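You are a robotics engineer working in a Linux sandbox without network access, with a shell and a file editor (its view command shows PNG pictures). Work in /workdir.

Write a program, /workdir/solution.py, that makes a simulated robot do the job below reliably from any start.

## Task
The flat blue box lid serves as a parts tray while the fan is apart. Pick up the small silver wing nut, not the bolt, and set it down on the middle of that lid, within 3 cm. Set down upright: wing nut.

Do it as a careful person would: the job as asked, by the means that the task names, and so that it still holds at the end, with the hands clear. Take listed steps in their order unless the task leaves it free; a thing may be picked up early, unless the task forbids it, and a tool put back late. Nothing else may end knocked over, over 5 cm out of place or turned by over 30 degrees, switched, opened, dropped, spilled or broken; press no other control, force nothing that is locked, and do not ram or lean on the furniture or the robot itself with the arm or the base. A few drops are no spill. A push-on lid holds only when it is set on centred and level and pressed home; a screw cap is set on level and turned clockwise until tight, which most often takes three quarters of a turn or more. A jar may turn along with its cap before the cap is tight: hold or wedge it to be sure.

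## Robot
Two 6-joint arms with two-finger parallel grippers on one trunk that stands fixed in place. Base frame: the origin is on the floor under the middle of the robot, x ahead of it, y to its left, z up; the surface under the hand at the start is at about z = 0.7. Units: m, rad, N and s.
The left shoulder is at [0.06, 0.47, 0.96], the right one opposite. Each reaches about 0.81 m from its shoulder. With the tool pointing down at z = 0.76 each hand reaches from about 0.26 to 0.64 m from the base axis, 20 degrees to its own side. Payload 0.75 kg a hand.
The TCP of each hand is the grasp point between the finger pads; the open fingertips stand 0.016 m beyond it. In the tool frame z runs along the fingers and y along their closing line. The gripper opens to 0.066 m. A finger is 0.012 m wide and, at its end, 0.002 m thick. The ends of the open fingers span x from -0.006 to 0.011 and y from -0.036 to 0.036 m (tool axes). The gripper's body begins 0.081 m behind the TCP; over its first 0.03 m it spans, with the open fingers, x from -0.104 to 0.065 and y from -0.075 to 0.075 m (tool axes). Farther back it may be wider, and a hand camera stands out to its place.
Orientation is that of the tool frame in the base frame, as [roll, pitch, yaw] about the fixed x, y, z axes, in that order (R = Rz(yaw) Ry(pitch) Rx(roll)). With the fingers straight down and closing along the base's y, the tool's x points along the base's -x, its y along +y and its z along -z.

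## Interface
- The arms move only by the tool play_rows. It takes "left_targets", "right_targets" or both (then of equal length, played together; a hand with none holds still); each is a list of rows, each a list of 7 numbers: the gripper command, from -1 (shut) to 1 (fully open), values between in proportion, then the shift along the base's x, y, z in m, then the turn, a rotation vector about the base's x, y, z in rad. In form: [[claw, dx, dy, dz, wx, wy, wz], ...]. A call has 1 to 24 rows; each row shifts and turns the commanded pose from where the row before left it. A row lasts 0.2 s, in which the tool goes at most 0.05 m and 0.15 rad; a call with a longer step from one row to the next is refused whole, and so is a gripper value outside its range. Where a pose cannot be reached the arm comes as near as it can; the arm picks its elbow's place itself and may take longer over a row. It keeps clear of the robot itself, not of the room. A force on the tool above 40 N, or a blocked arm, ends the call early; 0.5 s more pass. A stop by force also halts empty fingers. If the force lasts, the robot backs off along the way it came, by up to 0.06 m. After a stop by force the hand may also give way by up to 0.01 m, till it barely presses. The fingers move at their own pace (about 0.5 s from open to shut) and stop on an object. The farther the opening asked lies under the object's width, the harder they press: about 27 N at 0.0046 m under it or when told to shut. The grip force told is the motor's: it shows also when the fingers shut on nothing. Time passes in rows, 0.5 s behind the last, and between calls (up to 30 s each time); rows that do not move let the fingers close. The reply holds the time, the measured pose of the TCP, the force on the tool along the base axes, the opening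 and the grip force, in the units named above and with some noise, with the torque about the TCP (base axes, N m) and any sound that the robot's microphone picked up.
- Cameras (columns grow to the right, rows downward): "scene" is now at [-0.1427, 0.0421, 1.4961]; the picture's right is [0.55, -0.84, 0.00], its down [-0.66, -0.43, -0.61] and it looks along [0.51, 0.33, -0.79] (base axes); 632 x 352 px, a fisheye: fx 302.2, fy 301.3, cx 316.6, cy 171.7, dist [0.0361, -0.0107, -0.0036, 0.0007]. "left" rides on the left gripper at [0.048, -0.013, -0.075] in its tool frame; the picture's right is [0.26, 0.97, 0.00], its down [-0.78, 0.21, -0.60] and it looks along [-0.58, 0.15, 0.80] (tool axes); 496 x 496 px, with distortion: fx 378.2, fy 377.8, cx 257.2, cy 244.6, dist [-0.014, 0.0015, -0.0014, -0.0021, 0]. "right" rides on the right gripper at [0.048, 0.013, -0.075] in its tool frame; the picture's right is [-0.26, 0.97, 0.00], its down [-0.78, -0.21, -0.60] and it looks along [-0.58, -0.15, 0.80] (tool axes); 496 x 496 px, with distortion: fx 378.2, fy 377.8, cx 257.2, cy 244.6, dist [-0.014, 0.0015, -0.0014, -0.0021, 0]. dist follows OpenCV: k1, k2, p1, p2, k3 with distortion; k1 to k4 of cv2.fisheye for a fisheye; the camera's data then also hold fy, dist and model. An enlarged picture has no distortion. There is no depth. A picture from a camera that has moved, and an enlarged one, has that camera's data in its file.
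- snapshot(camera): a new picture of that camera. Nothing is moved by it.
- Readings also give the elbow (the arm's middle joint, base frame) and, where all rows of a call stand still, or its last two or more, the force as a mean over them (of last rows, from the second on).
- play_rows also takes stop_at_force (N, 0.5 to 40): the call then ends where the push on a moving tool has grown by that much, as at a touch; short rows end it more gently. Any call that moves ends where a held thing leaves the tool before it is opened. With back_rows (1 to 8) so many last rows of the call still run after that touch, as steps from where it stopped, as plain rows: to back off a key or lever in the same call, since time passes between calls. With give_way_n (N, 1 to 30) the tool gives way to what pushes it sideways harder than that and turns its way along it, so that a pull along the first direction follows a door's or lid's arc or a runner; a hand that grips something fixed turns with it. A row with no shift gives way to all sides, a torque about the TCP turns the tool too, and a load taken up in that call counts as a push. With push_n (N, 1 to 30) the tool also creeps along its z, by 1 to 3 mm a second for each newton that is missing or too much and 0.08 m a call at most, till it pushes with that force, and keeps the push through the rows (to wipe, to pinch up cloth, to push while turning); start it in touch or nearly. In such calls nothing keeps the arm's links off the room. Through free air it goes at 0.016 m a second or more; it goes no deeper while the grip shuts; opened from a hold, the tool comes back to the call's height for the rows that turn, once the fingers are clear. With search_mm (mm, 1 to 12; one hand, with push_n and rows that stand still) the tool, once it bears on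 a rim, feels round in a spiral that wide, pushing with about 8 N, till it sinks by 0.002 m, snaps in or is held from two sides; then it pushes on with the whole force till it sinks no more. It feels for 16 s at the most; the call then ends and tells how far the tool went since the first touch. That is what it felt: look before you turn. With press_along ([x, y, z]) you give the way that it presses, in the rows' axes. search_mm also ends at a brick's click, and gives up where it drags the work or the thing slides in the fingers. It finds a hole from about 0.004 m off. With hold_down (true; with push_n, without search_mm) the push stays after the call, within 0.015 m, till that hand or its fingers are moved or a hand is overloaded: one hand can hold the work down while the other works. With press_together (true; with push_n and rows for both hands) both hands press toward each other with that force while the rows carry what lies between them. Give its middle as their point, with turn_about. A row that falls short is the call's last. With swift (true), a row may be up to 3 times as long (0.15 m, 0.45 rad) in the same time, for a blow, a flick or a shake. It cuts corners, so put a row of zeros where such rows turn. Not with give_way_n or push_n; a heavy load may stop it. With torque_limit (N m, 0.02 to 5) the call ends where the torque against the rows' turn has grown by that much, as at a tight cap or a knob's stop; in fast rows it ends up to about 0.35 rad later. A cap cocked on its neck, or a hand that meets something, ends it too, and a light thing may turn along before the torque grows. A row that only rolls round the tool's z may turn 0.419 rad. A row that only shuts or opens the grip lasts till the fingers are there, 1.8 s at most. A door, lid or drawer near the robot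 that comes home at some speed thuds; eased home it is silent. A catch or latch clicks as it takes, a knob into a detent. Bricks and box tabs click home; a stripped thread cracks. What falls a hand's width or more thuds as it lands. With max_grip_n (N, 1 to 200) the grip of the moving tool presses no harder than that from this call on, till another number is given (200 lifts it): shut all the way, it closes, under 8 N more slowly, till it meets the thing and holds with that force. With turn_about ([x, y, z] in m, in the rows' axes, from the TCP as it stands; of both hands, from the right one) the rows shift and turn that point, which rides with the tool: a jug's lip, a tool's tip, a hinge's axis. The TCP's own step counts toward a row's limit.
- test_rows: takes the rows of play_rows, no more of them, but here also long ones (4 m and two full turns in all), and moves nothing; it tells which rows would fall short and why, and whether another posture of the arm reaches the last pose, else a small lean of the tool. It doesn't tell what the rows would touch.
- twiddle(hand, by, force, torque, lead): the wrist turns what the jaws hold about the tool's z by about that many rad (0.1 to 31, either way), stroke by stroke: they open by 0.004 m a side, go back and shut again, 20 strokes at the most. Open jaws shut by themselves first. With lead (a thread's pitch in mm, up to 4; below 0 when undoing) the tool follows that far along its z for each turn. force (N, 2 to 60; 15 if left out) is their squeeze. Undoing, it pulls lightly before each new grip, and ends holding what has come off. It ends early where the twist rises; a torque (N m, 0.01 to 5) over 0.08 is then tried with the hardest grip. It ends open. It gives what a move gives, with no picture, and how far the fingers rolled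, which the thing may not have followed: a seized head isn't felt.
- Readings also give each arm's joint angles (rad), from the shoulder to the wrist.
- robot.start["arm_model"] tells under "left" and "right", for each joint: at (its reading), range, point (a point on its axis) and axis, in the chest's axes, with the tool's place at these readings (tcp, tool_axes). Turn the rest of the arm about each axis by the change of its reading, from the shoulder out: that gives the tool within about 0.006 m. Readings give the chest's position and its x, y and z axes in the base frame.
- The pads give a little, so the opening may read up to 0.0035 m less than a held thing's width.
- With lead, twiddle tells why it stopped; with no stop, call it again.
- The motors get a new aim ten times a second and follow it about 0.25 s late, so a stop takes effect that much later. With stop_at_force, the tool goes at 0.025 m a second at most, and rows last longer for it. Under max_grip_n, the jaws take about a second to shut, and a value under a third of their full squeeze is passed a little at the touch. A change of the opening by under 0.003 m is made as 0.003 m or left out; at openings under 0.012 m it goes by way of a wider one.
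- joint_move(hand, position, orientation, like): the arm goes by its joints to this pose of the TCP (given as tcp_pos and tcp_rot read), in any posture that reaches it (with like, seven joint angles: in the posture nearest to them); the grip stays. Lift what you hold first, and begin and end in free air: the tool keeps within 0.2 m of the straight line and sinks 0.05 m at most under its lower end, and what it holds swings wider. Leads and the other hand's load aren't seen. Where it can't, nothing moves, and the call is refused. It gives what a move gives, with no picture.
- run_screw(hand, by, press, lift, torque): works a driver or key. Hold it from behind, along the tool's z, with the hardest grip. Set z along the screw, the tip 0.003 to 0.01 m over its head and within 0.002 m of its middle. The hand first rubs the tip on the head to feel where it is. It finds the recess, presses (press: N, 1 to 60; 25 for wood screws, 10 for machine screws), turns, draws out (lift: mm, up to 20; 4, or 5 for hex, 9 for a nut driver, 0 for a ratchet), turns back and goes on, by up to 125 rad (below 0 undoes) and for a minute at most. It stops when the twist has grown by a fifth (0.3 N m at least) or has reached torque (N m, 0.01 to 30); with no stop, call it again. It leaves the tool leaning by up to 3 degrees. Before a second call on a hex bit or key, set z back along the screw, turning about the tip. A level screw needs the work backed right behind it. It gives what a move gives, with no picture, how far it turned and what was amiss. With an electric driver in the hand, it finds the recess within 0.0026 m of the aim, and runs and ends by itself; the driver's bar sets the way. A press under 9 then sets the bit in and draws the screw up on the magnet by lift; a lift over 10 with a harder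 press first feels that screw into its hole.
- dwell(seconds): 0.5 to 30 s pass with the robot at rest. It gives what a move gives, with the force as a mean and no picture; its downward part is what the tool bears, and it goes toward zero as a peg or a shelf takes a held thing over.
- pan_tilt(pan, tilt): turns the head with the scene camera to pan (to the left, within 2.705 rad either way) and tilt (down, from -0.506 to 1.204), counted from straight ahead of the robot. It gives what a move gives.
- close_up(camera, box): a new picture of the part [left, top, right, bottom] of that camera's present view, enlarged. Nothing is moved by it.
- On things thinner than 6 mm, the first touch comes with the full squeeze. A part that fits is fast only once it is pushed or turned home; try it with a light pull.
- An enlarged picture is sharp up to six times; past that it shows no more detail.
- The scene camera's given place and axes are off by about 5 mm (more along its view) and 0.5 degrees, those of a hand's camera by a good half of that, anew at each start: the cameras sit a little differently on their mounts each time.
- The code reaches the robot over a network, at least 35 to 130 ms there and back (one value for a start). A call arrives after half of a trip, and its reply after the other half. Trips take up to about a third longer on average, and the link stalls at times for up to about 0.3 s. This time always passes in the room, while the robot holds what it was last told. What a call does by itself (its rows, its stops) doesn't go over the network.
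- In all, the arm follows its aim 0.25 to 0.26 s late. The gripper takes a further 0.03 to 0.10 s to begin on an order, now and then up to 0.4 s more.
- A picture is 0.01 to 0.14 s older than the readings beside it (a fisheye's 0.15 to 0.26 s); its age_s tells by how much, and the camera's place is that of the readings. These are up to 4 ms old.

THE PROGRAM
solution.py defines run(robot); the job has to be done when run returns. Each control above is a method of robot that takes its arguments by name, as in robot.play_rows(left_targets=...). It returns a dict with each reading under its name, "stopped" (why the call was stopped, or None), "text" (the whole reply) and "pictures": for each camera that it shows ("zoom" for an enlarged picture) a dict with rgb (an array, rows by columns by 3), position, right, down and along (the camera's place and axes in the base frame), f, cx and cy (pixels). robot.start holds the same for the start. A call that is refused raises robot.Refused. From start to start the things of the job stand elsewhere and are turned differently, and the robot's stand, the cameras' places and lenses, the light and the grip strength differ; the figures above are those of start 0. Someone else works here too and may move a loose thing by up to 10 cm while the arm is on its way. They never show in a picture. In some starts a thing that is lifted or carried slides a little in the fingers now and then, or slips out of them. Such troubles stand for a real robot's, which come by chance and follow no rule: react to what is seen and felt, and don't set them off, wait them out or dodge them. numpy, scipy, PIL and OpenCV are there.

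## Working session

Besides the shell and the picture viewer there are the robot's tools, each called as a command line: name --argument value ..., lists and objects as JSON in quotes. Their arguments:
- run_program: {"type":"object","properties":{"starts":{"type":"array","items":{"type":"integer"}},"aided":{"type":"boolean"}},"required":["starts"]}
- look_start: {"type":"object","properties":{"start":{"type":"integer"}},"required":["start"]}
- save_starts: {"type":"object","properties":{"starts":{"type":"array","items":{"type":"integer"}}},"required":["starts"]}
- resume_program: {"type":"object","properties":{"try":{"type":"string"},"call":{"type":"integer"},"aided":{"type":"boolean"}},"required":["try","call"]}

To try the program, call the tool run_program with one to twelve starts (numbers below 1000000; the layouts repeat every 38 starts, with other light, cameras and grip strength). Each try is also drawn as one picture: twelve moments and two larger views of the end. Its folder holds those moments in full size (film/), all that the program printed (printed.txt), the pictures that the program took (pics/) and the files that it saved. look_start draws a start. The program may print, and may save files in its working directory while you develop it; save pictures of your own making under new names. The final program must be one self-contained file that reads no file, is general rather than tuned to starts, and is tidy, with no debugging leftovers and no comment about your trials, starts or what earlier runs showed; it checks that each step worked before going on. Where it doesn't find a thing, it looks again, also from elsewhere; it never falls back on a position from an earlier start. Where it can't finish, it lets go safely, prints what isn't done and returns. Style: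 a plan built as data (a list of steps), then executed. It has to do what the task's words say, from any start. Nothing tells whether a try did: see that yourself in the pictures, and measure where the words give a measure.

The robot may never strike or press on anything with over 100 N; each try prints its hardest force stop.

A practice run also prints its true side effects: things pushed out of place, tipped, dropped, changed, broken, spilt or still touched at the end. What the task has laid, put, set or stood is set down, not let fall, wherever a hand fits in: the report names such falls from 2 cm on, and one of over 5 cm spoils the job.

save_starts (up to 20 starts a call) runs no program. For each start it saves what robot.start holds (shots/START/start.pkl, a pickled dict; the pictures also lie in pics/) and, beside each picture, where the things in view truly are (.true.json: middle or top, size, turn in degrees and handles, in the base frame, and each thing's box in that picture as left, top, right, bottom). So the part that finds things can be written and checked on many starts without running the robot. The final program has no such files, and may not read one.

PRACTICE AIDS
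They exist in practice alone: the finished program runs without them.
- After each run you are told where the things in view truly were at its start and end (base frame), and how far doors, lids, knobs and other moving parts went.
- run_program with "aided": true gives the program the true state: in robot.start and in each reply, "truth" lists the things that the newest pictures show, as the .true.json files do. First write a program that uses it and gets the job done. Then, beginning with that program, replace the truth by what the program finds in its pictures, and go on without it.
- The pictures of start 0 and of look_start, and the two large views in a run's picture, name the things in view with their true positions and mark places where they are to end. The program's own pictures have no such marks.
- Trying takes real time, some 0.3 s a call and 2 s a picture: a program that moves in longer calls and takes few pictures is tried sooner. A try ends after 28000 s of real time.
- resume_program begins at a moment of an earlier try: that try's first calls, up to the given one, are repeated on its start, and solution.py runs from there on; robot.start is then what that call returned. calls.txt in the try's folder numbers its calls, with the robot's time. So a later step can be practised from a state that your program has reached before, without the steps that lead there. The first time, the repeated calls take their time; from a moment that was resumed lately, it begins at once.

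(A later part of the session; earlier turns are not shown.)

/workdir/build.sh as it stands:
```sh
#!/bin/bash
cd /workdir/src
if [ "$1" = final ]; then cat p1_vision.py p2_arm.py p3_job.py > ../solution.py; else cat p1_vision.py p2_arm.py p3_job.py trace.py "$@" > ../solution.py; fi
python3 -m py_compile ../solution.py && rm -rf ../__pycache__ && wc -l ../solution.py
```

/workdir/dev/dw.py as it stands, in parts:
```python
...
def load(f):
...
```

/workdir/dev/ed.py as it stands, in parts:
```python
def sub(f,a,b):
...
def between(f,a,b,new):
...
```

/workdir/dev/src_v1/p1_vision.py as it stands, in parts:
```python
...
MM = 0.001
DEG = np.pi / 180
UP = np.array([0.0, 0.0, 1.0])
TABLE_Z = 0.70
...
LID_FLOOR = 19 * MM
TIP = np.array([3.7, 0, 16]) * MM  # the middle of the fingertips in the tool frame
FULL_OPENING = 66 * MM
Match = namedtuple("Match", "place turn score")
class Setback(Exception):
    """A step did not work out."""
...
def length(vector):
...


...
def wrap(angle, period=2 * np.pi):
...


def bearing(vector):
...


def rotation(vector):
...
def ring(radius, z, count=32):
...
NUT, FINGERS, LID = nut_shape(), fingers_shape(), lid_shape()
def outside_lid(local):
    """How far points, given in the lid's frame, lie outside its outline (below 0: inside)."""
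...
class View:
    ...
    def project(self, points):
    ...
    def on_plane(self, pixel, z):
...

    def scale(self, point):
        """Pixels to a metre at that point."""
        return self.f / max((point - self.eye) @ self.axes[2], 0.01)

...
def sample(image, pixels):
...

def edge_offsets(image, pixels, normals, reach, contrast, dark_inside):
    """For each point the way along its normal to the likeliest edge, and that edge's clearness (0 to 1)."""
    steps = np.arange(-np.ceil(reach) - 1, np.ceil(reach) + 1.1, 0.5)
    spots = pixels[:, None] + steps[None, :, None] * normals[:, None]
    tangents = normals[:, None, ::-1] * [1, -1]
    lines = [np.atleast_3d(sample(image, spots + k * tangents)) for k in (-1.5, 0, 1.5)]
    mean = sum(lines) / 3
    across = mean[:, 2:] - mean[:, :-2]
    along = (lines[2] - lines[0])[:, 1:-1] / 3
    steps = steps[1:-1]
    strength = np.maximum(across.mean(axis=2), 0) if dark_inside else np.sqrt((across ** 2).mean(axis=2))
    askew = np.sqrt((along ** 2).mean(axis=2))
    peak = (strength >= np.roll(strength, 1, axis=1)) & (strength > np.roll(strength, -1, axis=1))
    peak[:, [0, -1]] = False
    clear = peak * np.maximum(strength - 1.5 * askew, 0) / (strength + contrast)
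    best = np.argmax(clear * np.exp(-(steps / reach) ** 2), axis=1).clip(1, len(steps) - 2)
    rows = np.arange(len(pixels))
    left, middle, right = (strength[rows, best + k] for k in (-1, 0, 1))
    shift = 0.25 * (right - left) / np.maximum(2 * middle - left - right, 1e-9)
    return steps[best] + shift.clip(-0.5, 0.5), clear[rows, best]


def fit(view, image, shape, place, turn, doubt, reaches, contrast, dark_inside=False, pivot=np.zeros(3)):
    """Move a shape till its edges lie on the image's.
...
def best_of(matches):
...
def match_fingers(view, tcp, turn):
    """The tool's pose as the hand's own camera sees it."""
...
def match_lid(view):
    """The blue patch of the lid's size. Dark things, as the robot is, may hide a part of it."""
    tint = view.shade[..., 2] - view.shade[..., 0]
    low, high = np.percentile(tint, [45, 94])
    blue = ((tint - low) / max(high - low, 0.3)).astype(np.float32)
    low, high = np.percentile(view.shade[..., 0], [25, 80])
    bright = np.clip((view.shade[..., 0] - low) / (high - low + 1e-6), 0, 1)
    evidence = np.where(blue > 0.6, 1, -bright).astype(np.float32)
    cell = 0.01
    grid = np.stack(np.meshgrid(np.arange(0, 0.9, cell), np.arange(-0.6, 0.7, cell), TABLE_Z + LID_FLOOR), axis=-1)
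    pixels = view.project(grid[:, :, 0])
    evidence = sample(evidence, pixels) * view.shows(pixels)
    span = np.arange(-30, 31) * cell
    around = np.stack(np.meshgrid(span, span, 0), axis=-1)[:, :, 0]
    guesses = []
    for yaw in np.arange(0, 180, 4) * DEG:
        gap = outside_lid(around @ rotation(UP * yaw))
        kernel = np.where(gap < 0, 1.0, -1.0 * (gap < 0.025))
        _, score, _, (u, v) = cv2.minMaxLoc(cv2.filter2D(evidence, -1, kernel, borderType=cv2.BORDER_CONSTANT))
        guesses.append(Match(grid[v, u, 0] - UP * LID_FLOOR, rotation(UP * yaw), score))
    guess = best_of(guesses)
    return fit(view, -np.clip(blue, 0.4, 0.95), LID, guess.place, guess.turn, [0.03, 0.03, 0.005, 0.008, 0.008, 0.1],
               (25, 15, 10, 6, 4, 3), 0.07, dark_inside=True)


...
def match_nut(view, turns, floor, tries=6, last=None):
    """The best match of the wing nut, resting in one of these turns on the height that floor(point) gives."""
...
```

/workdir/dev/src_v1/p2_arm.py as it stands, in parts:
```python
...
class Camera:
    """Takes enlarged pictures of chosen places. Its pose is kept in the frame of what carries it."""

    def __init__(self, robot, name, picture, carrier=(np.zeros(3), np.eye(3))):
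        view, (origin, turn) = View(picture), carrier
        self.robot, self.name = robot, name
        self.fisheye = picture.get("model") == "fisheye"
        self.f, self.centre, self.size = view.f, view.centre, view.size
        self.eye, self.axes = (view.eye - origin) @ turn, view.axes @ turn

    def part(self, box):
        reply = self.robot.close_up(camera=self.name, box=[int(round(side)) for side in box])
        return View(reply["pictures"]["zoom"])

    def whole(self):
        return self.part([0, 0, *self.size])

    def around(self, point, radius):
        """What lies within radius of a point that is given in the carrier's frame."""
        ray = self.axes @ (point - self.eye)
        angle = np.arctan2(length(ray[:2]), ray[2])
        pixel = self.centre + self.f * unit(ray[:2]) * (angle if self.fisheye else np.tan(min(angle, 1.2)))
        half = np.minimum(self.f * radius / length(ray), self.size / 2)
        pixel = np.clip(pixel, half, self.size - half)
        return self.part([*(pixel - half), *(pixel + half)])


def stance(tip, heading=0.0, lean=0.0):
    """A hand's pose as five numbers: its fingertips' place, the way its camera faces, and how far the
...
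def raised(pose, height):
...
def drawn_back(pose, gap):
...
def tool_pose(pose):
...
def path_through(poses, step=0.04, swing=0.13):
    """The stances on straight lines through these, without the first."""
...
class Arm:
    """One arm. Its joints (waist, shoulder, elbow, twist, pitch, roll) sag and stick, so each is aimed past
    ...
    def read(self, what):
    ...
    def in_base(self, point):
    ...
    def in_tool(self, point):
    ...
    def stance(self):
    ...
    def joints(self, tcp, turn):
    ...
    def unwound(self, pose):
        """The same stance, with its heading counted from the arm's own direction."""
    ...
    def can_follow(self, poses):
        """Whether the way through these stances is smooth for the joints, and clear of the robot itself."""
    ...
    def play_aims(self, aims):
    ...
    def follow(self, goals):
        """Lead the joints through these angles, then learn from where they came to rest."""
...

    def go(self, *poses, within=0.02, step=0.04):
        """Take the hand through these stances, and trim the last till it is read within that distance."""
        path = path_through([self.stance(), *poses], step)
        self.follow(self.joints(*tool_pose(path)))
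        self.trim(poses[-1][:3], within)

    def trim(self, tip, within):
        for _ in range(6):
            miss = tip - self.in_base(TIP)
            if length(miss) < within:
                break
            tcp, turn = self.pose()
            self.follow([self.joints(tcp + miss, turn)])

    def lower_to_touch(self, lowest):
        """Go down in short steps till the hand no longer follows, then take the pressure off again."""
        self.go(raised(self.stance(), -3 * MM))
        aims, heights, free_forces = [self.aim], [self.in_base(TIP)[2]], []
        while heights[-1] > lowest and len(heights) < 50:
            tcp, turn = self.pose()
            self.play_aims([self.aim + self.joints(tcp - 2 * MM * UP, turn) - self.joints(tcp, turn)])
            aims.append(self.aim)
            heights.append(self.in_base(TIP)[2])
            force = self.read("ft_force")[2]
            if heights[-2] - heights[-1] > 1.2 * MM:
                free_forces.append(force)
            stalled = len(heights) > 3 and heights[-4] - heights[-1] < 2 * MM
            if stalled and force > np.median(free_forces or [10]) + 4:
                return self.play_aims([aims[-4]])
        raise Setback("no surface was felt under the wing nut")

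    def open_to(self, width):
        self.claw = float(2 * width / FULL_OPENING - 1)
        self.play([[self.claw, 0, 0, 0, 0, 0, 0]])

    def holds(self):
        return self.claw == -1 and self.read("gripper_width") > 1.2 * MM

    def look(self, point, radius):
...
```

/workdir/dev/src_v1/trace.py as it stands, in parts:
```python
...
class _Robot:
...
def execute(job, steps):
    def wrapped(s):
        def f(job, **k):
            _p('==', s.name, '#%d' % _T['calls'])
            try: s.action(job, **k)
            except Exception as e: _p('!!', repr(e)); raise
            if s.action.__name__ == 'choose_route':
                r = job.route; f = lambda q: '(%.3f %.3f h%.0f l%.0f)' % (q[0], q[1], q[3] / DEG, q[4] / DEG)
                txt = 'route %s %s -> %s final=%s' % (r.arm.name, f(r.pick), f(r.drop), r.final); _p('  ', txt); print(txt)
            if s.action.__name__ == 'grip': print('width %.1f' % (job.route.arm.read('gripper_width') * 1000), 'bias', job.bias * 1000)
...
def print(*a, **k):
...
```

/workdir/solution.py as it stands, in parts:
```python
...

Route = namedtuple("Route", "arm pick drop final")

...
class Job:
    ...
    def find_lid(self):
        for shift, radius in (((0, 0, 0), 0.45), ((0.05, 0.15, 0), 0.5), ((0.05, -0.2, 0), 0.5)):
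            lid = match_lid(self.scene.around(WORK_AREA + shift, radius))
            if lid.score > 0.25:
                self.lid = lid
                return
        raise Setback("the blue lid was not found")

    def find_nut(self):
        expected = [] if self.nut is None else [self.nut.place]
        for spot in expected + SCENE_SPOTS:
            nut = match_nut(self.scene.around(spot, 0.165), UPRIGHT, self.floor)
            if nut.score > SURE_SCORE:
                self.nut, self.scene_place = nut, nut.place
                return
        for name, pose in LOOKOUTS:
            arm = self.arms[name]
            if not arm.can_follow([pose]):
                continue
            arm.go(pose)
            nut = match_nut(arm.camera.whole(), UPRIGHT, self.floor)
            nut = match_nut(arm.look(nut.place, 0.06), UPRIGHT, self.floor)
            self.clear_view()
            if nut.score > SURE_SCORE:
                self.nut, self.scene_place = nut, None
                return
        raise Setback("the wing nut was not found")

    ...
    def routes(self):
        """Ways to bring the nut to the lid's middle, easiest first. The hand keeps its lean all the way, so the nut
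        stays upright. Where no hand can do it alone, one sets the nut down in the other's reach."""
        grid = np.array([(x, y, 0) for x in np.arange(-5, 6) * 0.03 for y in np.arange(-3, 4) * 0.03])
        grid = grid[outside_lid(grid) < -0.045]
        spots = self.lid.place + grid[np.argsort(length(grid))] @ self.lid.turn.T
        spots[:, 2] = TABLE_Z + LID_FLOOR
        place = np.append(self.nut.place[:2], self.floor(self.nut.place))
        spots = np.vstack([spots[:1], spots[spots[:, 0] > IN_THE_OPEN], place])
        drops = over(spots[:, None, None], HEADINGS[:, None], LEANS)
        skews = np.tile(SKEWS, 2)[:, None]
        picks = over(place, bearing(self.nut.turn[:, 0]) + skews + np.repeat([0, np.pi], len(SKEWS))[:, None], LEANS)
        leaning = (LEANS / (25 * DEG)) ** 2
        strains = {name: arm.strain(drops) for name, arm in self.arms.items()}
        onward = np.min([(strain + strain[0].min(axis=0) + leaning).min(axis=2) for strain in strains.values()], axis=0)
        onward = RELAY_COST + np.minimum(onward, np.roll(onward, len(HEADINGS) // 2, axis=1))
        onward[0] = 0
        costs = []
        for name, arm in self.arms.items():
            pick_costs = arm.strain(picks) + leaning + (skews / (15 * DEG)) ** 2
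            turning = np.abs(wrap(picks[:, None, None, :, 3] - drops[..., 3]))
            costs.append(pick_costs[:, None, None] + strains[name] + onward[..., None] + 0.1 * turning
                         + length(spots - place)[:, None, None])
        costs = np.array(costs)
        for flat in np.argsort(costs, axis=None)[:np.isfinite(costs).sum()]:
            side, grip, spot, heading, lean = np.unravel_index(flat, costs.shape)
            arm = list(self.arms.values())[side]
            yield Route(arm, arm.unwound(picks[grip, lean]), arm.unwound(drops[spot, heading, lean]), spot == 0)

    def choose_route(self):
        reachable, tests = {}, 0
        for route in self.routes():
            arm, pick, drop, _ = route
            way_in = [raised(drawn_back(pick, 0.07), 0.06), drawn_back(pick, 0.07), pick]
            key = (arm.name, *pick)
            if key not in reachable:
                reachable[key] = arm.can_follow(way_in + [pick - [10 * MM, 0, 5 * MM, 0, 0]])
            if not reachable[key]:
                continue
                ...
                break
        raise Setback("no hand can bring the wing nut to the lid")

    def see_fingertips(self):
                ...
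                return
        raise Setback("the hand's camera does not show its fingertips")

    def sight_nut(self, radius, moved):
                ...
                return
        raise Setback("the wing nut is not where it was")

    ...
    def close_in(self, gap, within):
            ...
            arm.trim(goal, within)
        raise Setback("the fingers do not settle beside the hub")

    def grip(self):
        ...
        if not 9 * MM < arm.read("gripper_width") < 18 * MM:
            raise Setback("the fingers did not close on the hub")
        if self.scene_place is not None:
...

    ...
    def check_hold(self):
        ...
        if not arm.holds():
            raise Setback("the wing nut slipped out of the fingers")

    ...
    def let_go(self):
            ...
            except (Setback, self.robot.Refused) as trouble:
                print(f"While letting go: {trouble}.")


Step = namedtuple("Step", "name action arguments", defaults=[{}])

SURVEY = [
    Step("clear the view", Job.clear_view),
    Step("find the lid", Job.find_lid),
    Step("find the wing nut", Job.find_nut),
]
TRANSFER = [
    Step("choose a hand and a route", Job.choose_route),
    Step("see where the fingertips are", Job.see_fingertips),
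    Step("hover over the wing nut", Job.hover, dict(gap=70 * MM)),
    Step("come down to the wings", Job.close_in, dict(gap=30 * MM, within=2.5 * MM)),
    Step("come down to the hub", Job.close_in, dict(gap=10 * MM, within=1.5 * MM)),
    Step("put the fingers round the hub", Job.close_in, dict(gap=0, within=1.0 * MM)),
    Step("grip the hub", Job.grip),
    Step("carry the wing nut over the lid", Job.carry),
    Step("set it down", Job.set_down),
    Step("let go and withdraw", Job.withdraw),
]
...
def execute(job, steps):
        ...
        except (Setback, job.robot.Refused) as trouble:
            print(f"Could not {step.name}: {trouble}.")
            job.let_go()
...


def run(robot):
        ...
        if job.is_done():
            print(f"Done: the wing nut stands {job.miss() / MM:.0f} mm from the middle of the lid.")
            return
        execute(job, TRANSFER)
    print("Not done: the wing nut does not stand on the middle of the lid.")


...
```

View /workdir/dev/v.png

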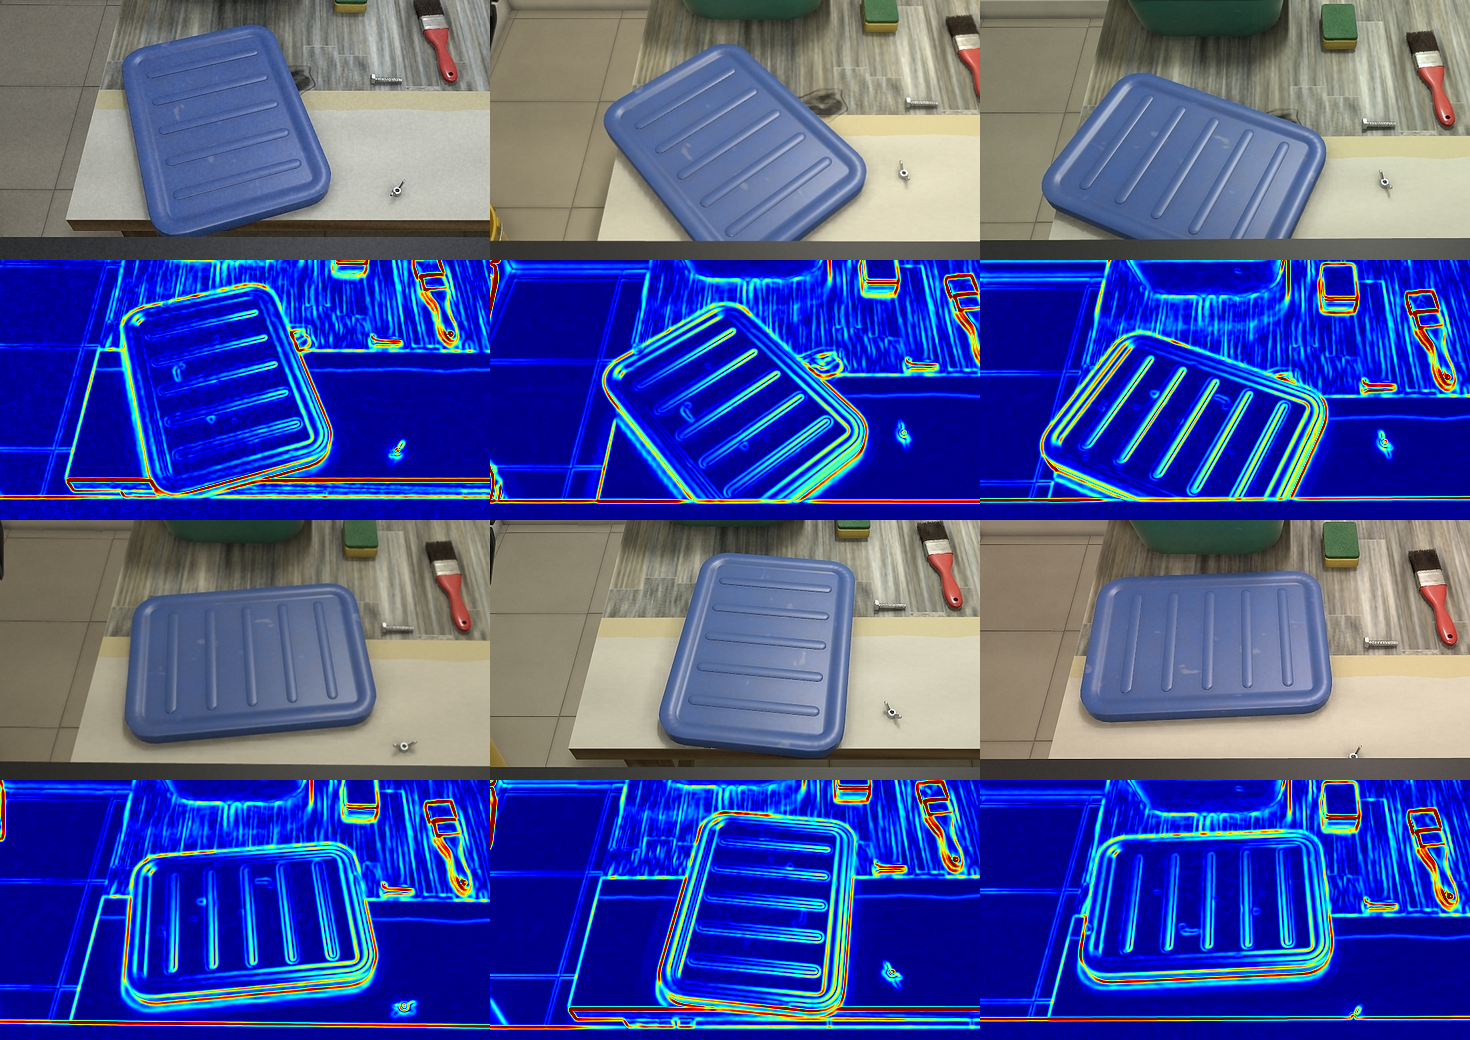

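```bash
cd /workdir/dev; cat > e1.py <<'E'
from ed import *
# vision
sub('p1_vision.py','''    def scale(self, point):''','''    def at_height(self, point, z):
        """The point at that height which is seen in the same direction."""
        return self.on_plane(self.project(point), z)

    def scale(self, point):''')
sub('p1_vision.py','''def edge_offsets(''','''def clutter(view, spots):
    """The sharpest contrast within a finger's reach of each spot. Bare table has little, a thing has much."""
    slopes = [cv2.Sobel(cv2.GaussianBlur(view.shade, (0, 0), 1), cv2.CV_32F, *order, scale=1 / 8)
              for order in ((1, 0), (0, 1))]
    disc = np.vstack([ring(radius, 0, 64) for radius in np.arange(1, 45, 3) * MM])
    return sample(np.hypot(*slopes).max(axis=2), view.project(spots[:, None] + disc)).max(axis=1)


def edge_offsets(''')
sub('p1_vision.py','''    return fit(view, -np.clip(blue, 0.4, 0.95), LID, guess.place, guess.turn, [0.03, 0.03, 0.005, 0.008, 0.008, 0.1],
               (25, 15, 10, 6, 4, 3), 0.07, dark_inside=True)
''','''    lid = fit(view, -np.clip(blue, 0.4, 0.95), LID, guess.place, guess.turn, [0.03, 0.03, 0.005, 0.008, 0.008, 0.1],
              (25, 15, 10, 6, 4, 3), 0.07, dark_inside=True)
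    return lid._replace(place=view.at_height(lid.place + UP * LID_FLOOR, TABLE_Z + LID_FLOOR) - UP * LID_FLOOR)
''')
# arm
between('p2_arm.py','    def go(self','    def open_to','''    def go(self, *poses, within=0.02, step=0.04):
        """Take the hand through these stances, and trim the last till it is read within that distance."""
        self.follow(self.joints(*tool_pose(path_through([self.stance(), *poses], step))))
        for _ in range(4):
            miss = poses[-1][:3] - self.in_base(TIP)
            if length(miss) < within:
                break
            tcp, turn = self.pose()
            self.follow([self.joints(tcp + miss, turn)])

    def lower_to_touch(self, lowest):
        """Go down toward that point in short steps till the hand no longer follows, then take the pressure off."""
        here = self.stance()
        self.go(stance([*lowest[:2], here[2] - 3 * MM], *here[3:]))
        aims, heights, free_forces, free = [self.aim], [self.in_base(TIP)[2]], [], True
        while heights[-1] > lowest[2] and len(heights) < 50:
            tcp, turn = self.pose()
            aside = free * np.clip(0.6 * (lowest - self.in_base(TIP))[:2], -MM, MM)
            self.play_aims([self.aim + self.joints(tcp + [*aside, -2 * MM], turn) - self.joints(tcp, turn)])
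            aims.append(self.aim)
            heights.append(self.in_base(TIP)[2])
            force, free = self.read("ft_force")[2], heights[-2] - heights[-1] > 1.2 * MM
            if free:
                free_forces.append(force)
            stalled = len(heights) > 3 and heights[-4] - heights[-1] < 2 * MM
            if stalled and force > np.median(free_forces or [10]) + 4:
                return self.play_aims([aims[-4]])
        raise Setback("no surface was felt under the hand")

''')
sub('p2_arm.py','''        return self.claw == -1 and self.read("gripper_width") > 1.2 * MM''','''        return self.claw == -1 and self.read("gripper_width") > MM''')
E
python3 e1.py; cat > ../src/p3_job.py <<'E'

# ---------------------------------------------------------------- the job

PARKS = {"left": stance((0.36, 0.42, 0.96)), "right": stance((0.36, -0.38, 0.96))}
WORK_AREA = np.array([0.42, 0.07, TABLE_Z])
SCENE_SPOTS = [np.array([x, y, TABLE_Z]) for x, y in ((0.37, -0.12), (0.37, 0.18), (0.37, -0.36), (0.62, -0.1))]
LOOKOUTS = [("right", stance((0.32, -0.08, 0.885), 0, -26 * DEG)),
            ("right", stance((0.32, -0.24, 0.885), 0, -26 * DEG)),
            ("left", stance((0.32, 0.10, 0.885), 0, -26 * DEG)),
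            ("right", stance((0.30, -0.13, 0.86), 170 * DEG, 10 * DEG)),
            ("right", stance((0.44, -0.14, 0.885), 0, -15 * DEG))]

HEADINGS = np.arange(-180, 180, 15) * DEG
LEANS = np.arange(-20, 36, 5) * DEG
SKEWS = np.array([0, -12, 12, -24, 24]) * DEG
UPRIGHT = [rotation(UP * yaw) for yaw in np.arange(0, 180, 6) * DEG]

GRIP_OPENING = 30 * MM
CARRY_HEIGHT = 40 * MM
IN_THE_OPEN = 0.29  # nearer to the robot, its own body hides the table and cramps the hands
RELAY_COST = 2.5
SURE_SCORE = 0.38
GOOD_ENOUGH = 20 * MM

Route = namedtuple("Route", "arm pick drop")


def over(place, heading, lean):
    """The stance that has the fingertips on the ground on both sides of the hub of a nut standing at this place."""
    ahead, above = 4 * MM * np.sin(lean), MM + 5 * MM * np.abs(np.sin(lean))
    shift = np.broadcast_arrays(ahead * np.cos(heading), ahead * np.sin(heading), above)
    return stance(place + np.stack(shift, axis=-1), heading, lean)


def tilt_of(nut):
    return np.arccos(np.clip(nut.turn[2, 2], -1, 1))


class Job:
    """What is known of the scene, and the actions that the steps of the plan name."""

    def __init__(self, robot):
        self.robot = robot
        self.arms = {name: Arm(robot, name) for name in PARKS}
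        self.scene = self.overview = self.lid = self.nut = self.route = None
        self.failed_routes = []
        self.scene_place = None
        self.skew = self.grip_height = 0.0
        self.bias = np.zeros(3)

    def beyond_lid(self, points):
        return outside_lid((points - self.lid.place) @ self.lid.turn)

    def floor(self, points):
        return TABLE_Z + LID_FLOOR * (self.beyond_lid(points) < 0)

    def miss(self):
        return length((self.nut.place - self.lid.place)[:2])

    def is_done(self):
        return tilt_of(self.nut) < 20 * DEG and self.miss() < GOOD_ENOUGH

    # -- survey

    def clear_view(self):
        for name, arm in self.arms.items():
            here = arm.stance()
            if length(here - PARKS[name]) > 0.04:
                ways = [[here + [ahead, 0, max(0.88 - here[2], 0), 0, 0], PARKS[name]] for ahead in (0, 0.05, 0.1)]
                arm.go(*next(filter(arm.can_follow, ways), ways[0]))
        if self.scene is None:
            self.robot.pan_tilt(pan=0.0, tilt=0.95)
            self.scene = Camera(self.robot, "scene", self.robot.snapshot(camera="scene")["pictures"]["scene"])

    def find_lid(self):
        for shift, radius in (((0, 0, 0), 0.45), ((0.05, 0.15, 0), 0.5), ((0.05, -0.2, 0), 0.5)):
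            view = self.scene.around(WORK_AREA + shift, radius)
            lid = match_lid(view)
            if lid.score > 0.25:
                self.lid, self.overview = lid, view
                return
        raise Setback("the blue lid was not found")

    def search(self, view):
        nut = match_nut(view, UPRIGHT, self.floor)
        return nut._replace(place=view.at_height(nut.place, self.floor(nut.place)))

    def find_nut(self):
        expected = [] if self.nut is None else [self.nut.place]
        for spot in expected + SCENE_SPOTS:
            nut = self.search(self.scene.around(spot, 0.165))
            if nut.score > SURE_SCORE:
                self.nut, self.scene_place = nut, nut.place
                return
        for name, pose in LOOKOUTS:
            arm = self.arms[name]
            if not arm.can_follow([pose]):
                continue
            arm.go(pose)
            nut = self.search(arm.look(self.search(arm.camera.whole()).place, 0.06))
            self.clear_view()
            if nut.score > SURE_SCORE:
                self.nut, self.scene_place = nut, None
                return
        raise Setback("the wing nut was not found")

    # -- choice of a route

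    def spots(self):
        """Where the nut may be set down, and the cost of each: the lid's middle, then places for a handover."""
        grid = np.array([(x, y, TABLE_Z) for x in IN_THE_OPEN + np.arange(0.01, 0.25, 0.03)
                         for y in np.arange(-0.2, 0.3, 0.03)])
        detour = length(grid - self.nut.place) + length(grid - self.lid.place) - self.miss()
        gap = self.beyond_lid(grid)
        costs = np.where(gap < 0, 0, 1 + (clutter(self.overview, grid) / 0.08) ** 4)
        usable = (np.abs(gap) > 0.05) & (costs < 8) & (detour < 0.2)
        spots = np.vstack([self.lid.place, grid[usable], self.nut.place])
        spots[:, 2] = self.floor(spots)
        return spots, np.concatenate([[0], RELAY_COST + costs[usable], [RELAY_COST + 0.5]])

    def hindrance(self, arm, picks):
        """The cost of a finger's coming down on the lid's rim, and of a grip like one that has failed there."""
        tcp, turn = tool_pose(picks)
        gap = np.min([self.beyond_lid(tcp + turn @ (TIP + (x, y, 0))) for x in (-8 * MM, 8 * MM)
                      for y in (-0.7 * GRIP_OPENING, 0.7 * GRIP_OPENING)], axis=0)
        cost = (self.beyond_lid(self.nut.place) > 0) * (np.maximum(5 * MM - gap, 0) / (4 * MM)) ** 2
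        for failed in self.failed_routes:
            apart = wrap(picks - failed.pick) / [0.03, 0.03, 0.03, 20 * DEG, 15 * DEG]
            cost += 3 * (failed.arm is arm) * np.exp(-length(apart) ** 2)
        return cost

    def routes(self):
        """Ways to bring the nut to the lid's middle, easiest first. The hand keeps its lean all the way, so the nut
        stays upright. Where no hand can do it alone, one sets the nut down in the other's reach."""
        spots, spot_costs = self.spots()
        skews = np.tile(SKEWS, 2)[:, None]
        headings = bearing(self.nut.turn[:, 0]) + skews + np.repeat([0, np.pi], len(SKEWS))[:, None]
        picks, drops = over(spots[-1], headings, LEANS), over(spots[:, None, None], HEADINGS[:, None], LEANS)
        leaning = (LEANS / (25 * DEG)) ** 2
        strains = {arm: arm.strain(drops) for arm in self.arms.values()}
        onward = np.min([(strain + strain[0].min(axis=0) + leaning).min(axis=2) for strain in strains.values()], axis=0)
        onward = np.minimum(onward, np.roll(onward, len(HEADINGS) // 2, axis=1))
        onward[0] = 0
        onward += (spot_costs + length(spots - spots[-1]))[:, None]
        options = []
        for arm, strain in strains.items():
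            pick_costs = arm.strain(picks) + self.hindrance(arm, picks) + leaning + (skews / (15 * DEG)) ** 2
            for grip, lean in np.argwhere(np.isfinite(pick_costs)):
                turning = np.abs(wrap(headings[grip] - HEADINGS))
                costs = (pick_costs[grip, lean] + strain[..., lean] + onward + 0.1 * turning).ravel()
                options += [(costs[k], Route(arm, picks[grip, lean], drops[..., lean, :].reshape(-1, 5)[k]))
                            for k in np.argsort(costs)[:16] if np.isfinite(costs[k])]
        return [route for _, route in sorted(options, key=lambda option: option[0])]

    def choose_route(self):
        self.route, reachable, tests = None, {}, 0
        for arm, pick, drop in self.routes():
            pick, drop = arm.unwound(pick), arm.unwound(drop)
            way_in = [raised(drawn_back(pick, 0.07), 0.06), drawn_back(pick, 0.07), pick]
            key = (arm.name, *pick)
            if key not in reachable:
                reachable[key] = arm.can_follow(way_in + [pick - [10 * MM, 0, 5 * MM, 0, 0]])
            if not reachable[key]:
                continue
            if arm.can_follow(way_in + [raised(pick, CARRY_HEIGHT), raised(drop, CARRY_HEIGHT - LID_FLOOR),
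                                        drop - [10 * MM, 0, 5 * MM, 0, 0], raised(drop, 0.06)]):
                self.route = Route(arm, pick, drop)
                return
            tests += 1
            if tests > 300:
                break
        raise Setback("no hand can bring the wing nut to the lid")

    # -- transfer

    def see_fingertips(self):
        """Find where the hand's camera sees the fingertips, so that they can be steered by its pictures."""
        arm, sightings = self.route.arm, []
        if arm.seen_tip is not None:
            return
        for shift in ((0, 0, 0), (0, -0.15 * np.sign(arm.shoulder[1]), -0.05), (0.1, 0, -0.03)):
            if any(shift):
                arm.go(PARKS[arm.name] + [*shift, 0, 0])
            fingers = match_fingers(arm.camera.whole(), *arm.pose())
            sightings.append(fingers._replace(place=arm.in_tool(fingers.place + fingers.turn @ TIP)))
            if fingers.score > 0.36:
                break
        if best_of(sightings).score < 0.22:
            raise Setback("the hand's camera does not show its fingertips")
        arm.seen_tip = best_of(sightings).place

    def sight_nut(self, radius, moved):
        arm, last = self.route.arm, self.nut
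        turns = [rotation(UP * yaw * DEG) @ last.turn for yaw in (0, -8, 8, -16, 16)]
        for wider in (1, 1.6):
            nut = match_nut(arm.look(last.place + 10 * MM * UP, radius * wider), turns, lambda _: last.place[2], 3, last)
            if nut.score > SURE_SCORE and length(nut.place - last.place) < moved:
                self.nut = nut
                return
        raise Setback("the wing nut is not where it was")

    def hover(self, gap):
        arm, pick, _ = self.route
        arm.claw = float(2 * GRIP_OPENING / FULL_OPENING - 1)
        self.skew = pick[3] - bearing(self.nut.turn[:, 0])
        arm.go(raised(drawn_back(pick, gap), 0.06), drawn_back(pick, gap), within=5 * MM)
        self.sight_nut(0.07, 0.05)

    def grip_stance(self):
        arm, pick, _ = self.route
        heading = pick[3] + wrap(bearing(self.nut.turn[:, 0]) + self.skew - pick[3], np.pi)
        pose = over(self.nut.place, heading, pick[4])
        return stance(pose[:3] + arm.in_base(TIP) - arm.in_base(arm.seen_tip), *pose[3:])

    def close_in(self, gap, above, within):
        arm = self.route.arm
        for _ in range(4):
            arm.go(raised(drawn_back(self.grip_stance(), gap), above), within=within, step=0.015)
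            self.sight_nut(0.04, 0.015)
            if length(raised(drawn_back(self.grip_stance(), gap), above)[:3] - arm.in_base(TIP)) < 1.5 * within:
                return
        raise Setback("the fingers do not settle over the wing nut")

    def straddle_hub(self):
        """Once the fingertips touch the ground, they and the nut are equally far down, which fixes its place."""
        arm = self.route.arm
        for _ in range(4):
            arm.lower_to_touch(self.grip_stance()[:3] - 15 * MM * UP)
            self.sight_nut(0.04, 0.015)
            depth = (self.grip_stance() - arm.stance())[2]
            if depth < -9 * MM:
                raise Setback("a finger rests on something")
            sight = self.nut.place - arm.in_base(arm.camera.eye)
            self.nut = self.nut._replace(place=self.nut.place - sight * depth / sight[2])
            if length((self.grip_stance() - arm.stance())[:2]) < 2.5 * MM:
                return
            arm.go(raised(arm.stance(), 14 * MM), step=0.015)
        raise Setback("the fingers do not settle beside the hub")

    def grip(self):
        arm = self.route.arm
        self.grip_height = arm.in_base(TIP)[2] - self.floor(self.nut.place)
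        arm.open_to(0)
        if not 9 * MM < arm.read("gripper_width") < 18 * MM:
            raise Setback("the fingers did not close on the hub")
        self.bias = np.zeros(3)
        if self.scene_place is not None:
            self.bias = (arm.stance() - over(self.scene_place, *arm.stance()[3:]))[:3] * [1, 1, 0]

    def carry(self):
        arm, _, drop = self.route
        start = arm.stance()
        start[2] = TABLE_Z + CARRY_HEIGHT + self.grip_height
        end = stance([*(drop[:3] + self.bias)[:2], start[2]], *drop[3:])
        for pose in [start, *path_through([start, end], 0.06, 0.5)]:
            self.nut = self.nut._replace(place=pose[:3])
            arm.go(pose, within=5 * MM, step=0.02)
            if not arm.holds():
                raise Setback("the wing nut slipped out of the fingers")

    def set_down(self):
        arm, _, drop = self.route
        goal = drop[:3] + self.bias
        spot = goal if length((goal - arm.in_base(TIP))[:2]) < 10 * MM else arm.in_base(TIP)
        arm.lower_to_touch(np.append(spot[:2], TABLE_Z + self.grip_height - 15 * MM))

    def withdraw(self):
        arm = self.route.arm
        arm.open_to(GRIP_OPENING)
        arm.go(raised(arm.stance(), 0.06), step=0.015)

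    def let_go(self):
        """After a setback: set down what the hand holds, and take the hand away."""
        if self.route is None:
            return
        arm = self.route.arm
        self.failed_routes.append(self.route)
        for needed, action in ((arm.holds(), self.set_down), (arm.stance()[2] < 0.8, self.withdraw)):
            try:
                if needed:
                    action()
            except (Setback, self.robot.Refused) as trouble:
                print(f"While letting go: {trouble}.")


# ---------------------------------------------------------------- the plan

Step = namedtuple("Step", "name action arguments", defaults=[{}])

SURVEY = [
    Step("clear the view", Job.clear_view),
    Step("find the lid", Job.find_lid),
    Step("find the wing nut", Job.find_nut),
]
TRANSFER = [
    Step("choose a hand and a route", Job.choose_route),
    Step("see where the fingertips are", Job.see_fingertips),
    Step("hover over the wing nut", Job.hover, dict(gap=70 * MM)),
    Step("come nearer", Job.close_in, dict(gap=20 * MM, above=15 * MM, within=3 * MM)),
    Step("come down to the wings", Job.close_in, dict(gap=0, above=15 * MM, within=2.5 * MM)),
    Step("put the fingers round the hub", Job.straddle_hub),
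    Step("grip the hub", Job.grip),
    Step("carry the wing nut over the lid", Job.carry),
    Step("set it down", Job.set_down),
    Step("let go and withdraw", Job.withdraw),
]
ROUNDS = 8


def execute(job, steps):
    for step in steps:
        try:
            step.action(job, **step.arguments)
        except (Setback, job.robot.Refused) as trouble:
            print(f"Could not {step.name}: {trouble}.")
            return False
    return True


def run(robot):
    job = Job(robot)
    for rounds_left in range(ROUNDS, -1, -1):
        if not execute(job, SURVEY):
            continue
        if job.is_done():
            print(f"Done: the wing nut stands {job.miss() / MM:.0f} mm from the middle of the lid.")
            return
        if rounds_left and not execute(job, TRANSFER):
            job.let_go()
    print("Not done: the wing nut does not stand on the middle of the lid.")
E
cd /workdir; sed -i "s/ final=%s' % (r.arm.name, f(r.pick), f(r.drop), r.final)/ ' % (r.arm.name, f(r.pick), f(r.drop))/" src/trace.py
./build.sh final; cat > dev/b2.py <<'E'
import sys,pickle,json,time,glob; sys.path[:0]=['/workdir','/workdir/dev']; sys.dont_write_bytecode=True
import solution
from solution import *
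np.set_printoptions(precision=3,suppress=True,linewidth=200)
class R:
    def __init__(s,st): s.start=st
    def test_rows(s,**k): return {'text':'every row is in reach'}
d=pickle.load(open('../shots/0/start.pkl','rb'))
j=Job(R(d)); rng=np.random.default_rng(int(sys.argv[1]) if len(sys.argv)>1 else 0)
extra={int(x.split('start')[1]):json.load(open(x+'/truth.json'))[1] for x in glob.glob('../runs/010_*')}
for a in j.arms.values(): a.stance=lambda a=a: PARKS[a.name]
for s in range(38):
    t=extra.get(s,{})
    for c in ['scene','left','right']:
        for th in json.load(open(f'../shots/{s}/pics/000_{c}.true.json'))['things']: t.setdefault(th['name'],th)
    if 'wing nut' not in t: continue
    M=lambda n: Match(np.array([*t[n]['centre'][:2],.7]),rotation(UP*t[n]['yaw']*DEG),1)
    B=np.array([*t['bolt']['centre'][:2],.7]) if 'bolt' in t else np.zeros(3)
    solution.clutter=lambda v,p: np.where(length(p-B)<0.07,0.3,0.05)
    for k in range(4):
        j.nut,j.lid=M('wing nut'),M('box lid'); t0=time.time(); out=''
        if k:
            a=rng.uniform(0,7); p=j.nut.place+0.1*np.array([np.cos(a),np.sin(a),0])
            if j.beyond_lid(p)<0.02: continue
            j.nut=Match(p,rotation(UP*rng.uniform(0,7)),1)
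        try:
          for leg in range(4):
            j.choose_route(); r=j.route; f = lambda q: '(%.3f %.3f h%.0f l%.0f)' % (q[0], q[1], q[3] / DEG, q[4] / DEG)
            out+=' | %s %s->%s%s'%(r.arm.name[0],f(r.pick),f(r.drop),'T' if r.drop[2]<.71 else '')
            if length((r.drop[:2]-j.lid.place[:2]))<0.01: break
            j.nut=Match(r.drop[:3],rotation(UP*(r.drop[3]-r.pick[3]))@j.nut.turn,1)
        except Setback as e: out+=' FAIL %s %s'%(j.nut.place,j.lid.place)
        if 'FAIL' in out or 'T' in out or out.count('|')>2 or (s%12==0 and k==0): print(s,k,out,'%.1fs'%(time.time()-t0))
E
cd dev; python3 b2.py
```

```text
865 ../solution.py
0 0  | r (0.383 -0.196 h-51 l-15)->(0.354 0.035 h-90 l-15) 0.1s
4 1  | r (0.267 -0.158 h-26 l0)->(0.300 -0.020 h-30 l0)T | l (0.300 -0.020 h-210 l-5)->(0.305 0.276 h-105 l-5) 0.2s
4 3  | r (0.315 -0.166 h81 l0)->(0.300 -0.020 h75 l0)T | l (0.300 -0.020 h75 l-5)->(0.305 0.276 h30 l-5) 0.2s
9 0  | r (0.342 -0.120 h27 l5)->(0.300 0.010 h30 l5)T | l (0.300 0.010 h30 l0)->(0.489 0.213 h30 l0) 0.2s
9 1  | r (0.441 -0.135 h23 l5)->(0.300 0.010 h30 l5)T | l (0.300 0.010 h30 l0)->(0.489 0.213 h30 l0) 0.2s
12 0  | r (0.357 -0.107 h17 l15)->(0.301 0.071 h60 l15) | l (0.301 0.071 h60 l0)->(0.368 0.141 h60 l0) 0.1s
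18 3  | r (0.164 -0.119 h178 l0)->(0.164 -0.119 h120 l0)T | l (0.165 -0.120 h-240 l-20)->(0.380 0.224 h75 l-20) 0.2s
24 0  | r (0.277 -0.151 h-45 l0)->(0.300 0.010 h-45 l0) | l (0.300 0.010 h-45 l0)->(0.368 0.147 h-45 l0) 0.2s
27 0  | r (0.426 -0.044 h185 l-10)->(0.301 0.010 h180 l-10)T | l (0.301 0.010 h-0 l0)->(0.366 0.205 h-0 l0) 0.2s
27 2  | r (0.350 -0.110 h58 l5)->(0.300 0.010 h60 l5)T | l (0.300 0.010 h60 l0)->(0.366 0.205 h60 l0) 0.2s
27 3  | r (0.520 -0.077 h-122 l-20)->(0.330 0.011 h-90 l-20)T | l (0.330 0.011 h-90 l5)->(0.366 0.205 h-90 l5) 0.2s
28 0  | r (0.312 -0.074 h189 l-5)->(0.300 0.010 h195 l-5)T | l (0.300 0.010 h15 l0)->(0.324 0.235 h15 l0) 0.2s
36 0  | l (0.305 -0.024 h-193 l-5)->(0.368 0.183 h-195 l-5) 0.1s
```

```bash
cd /workdir; ./build.sh
```

```text
939 ../solution.py
```

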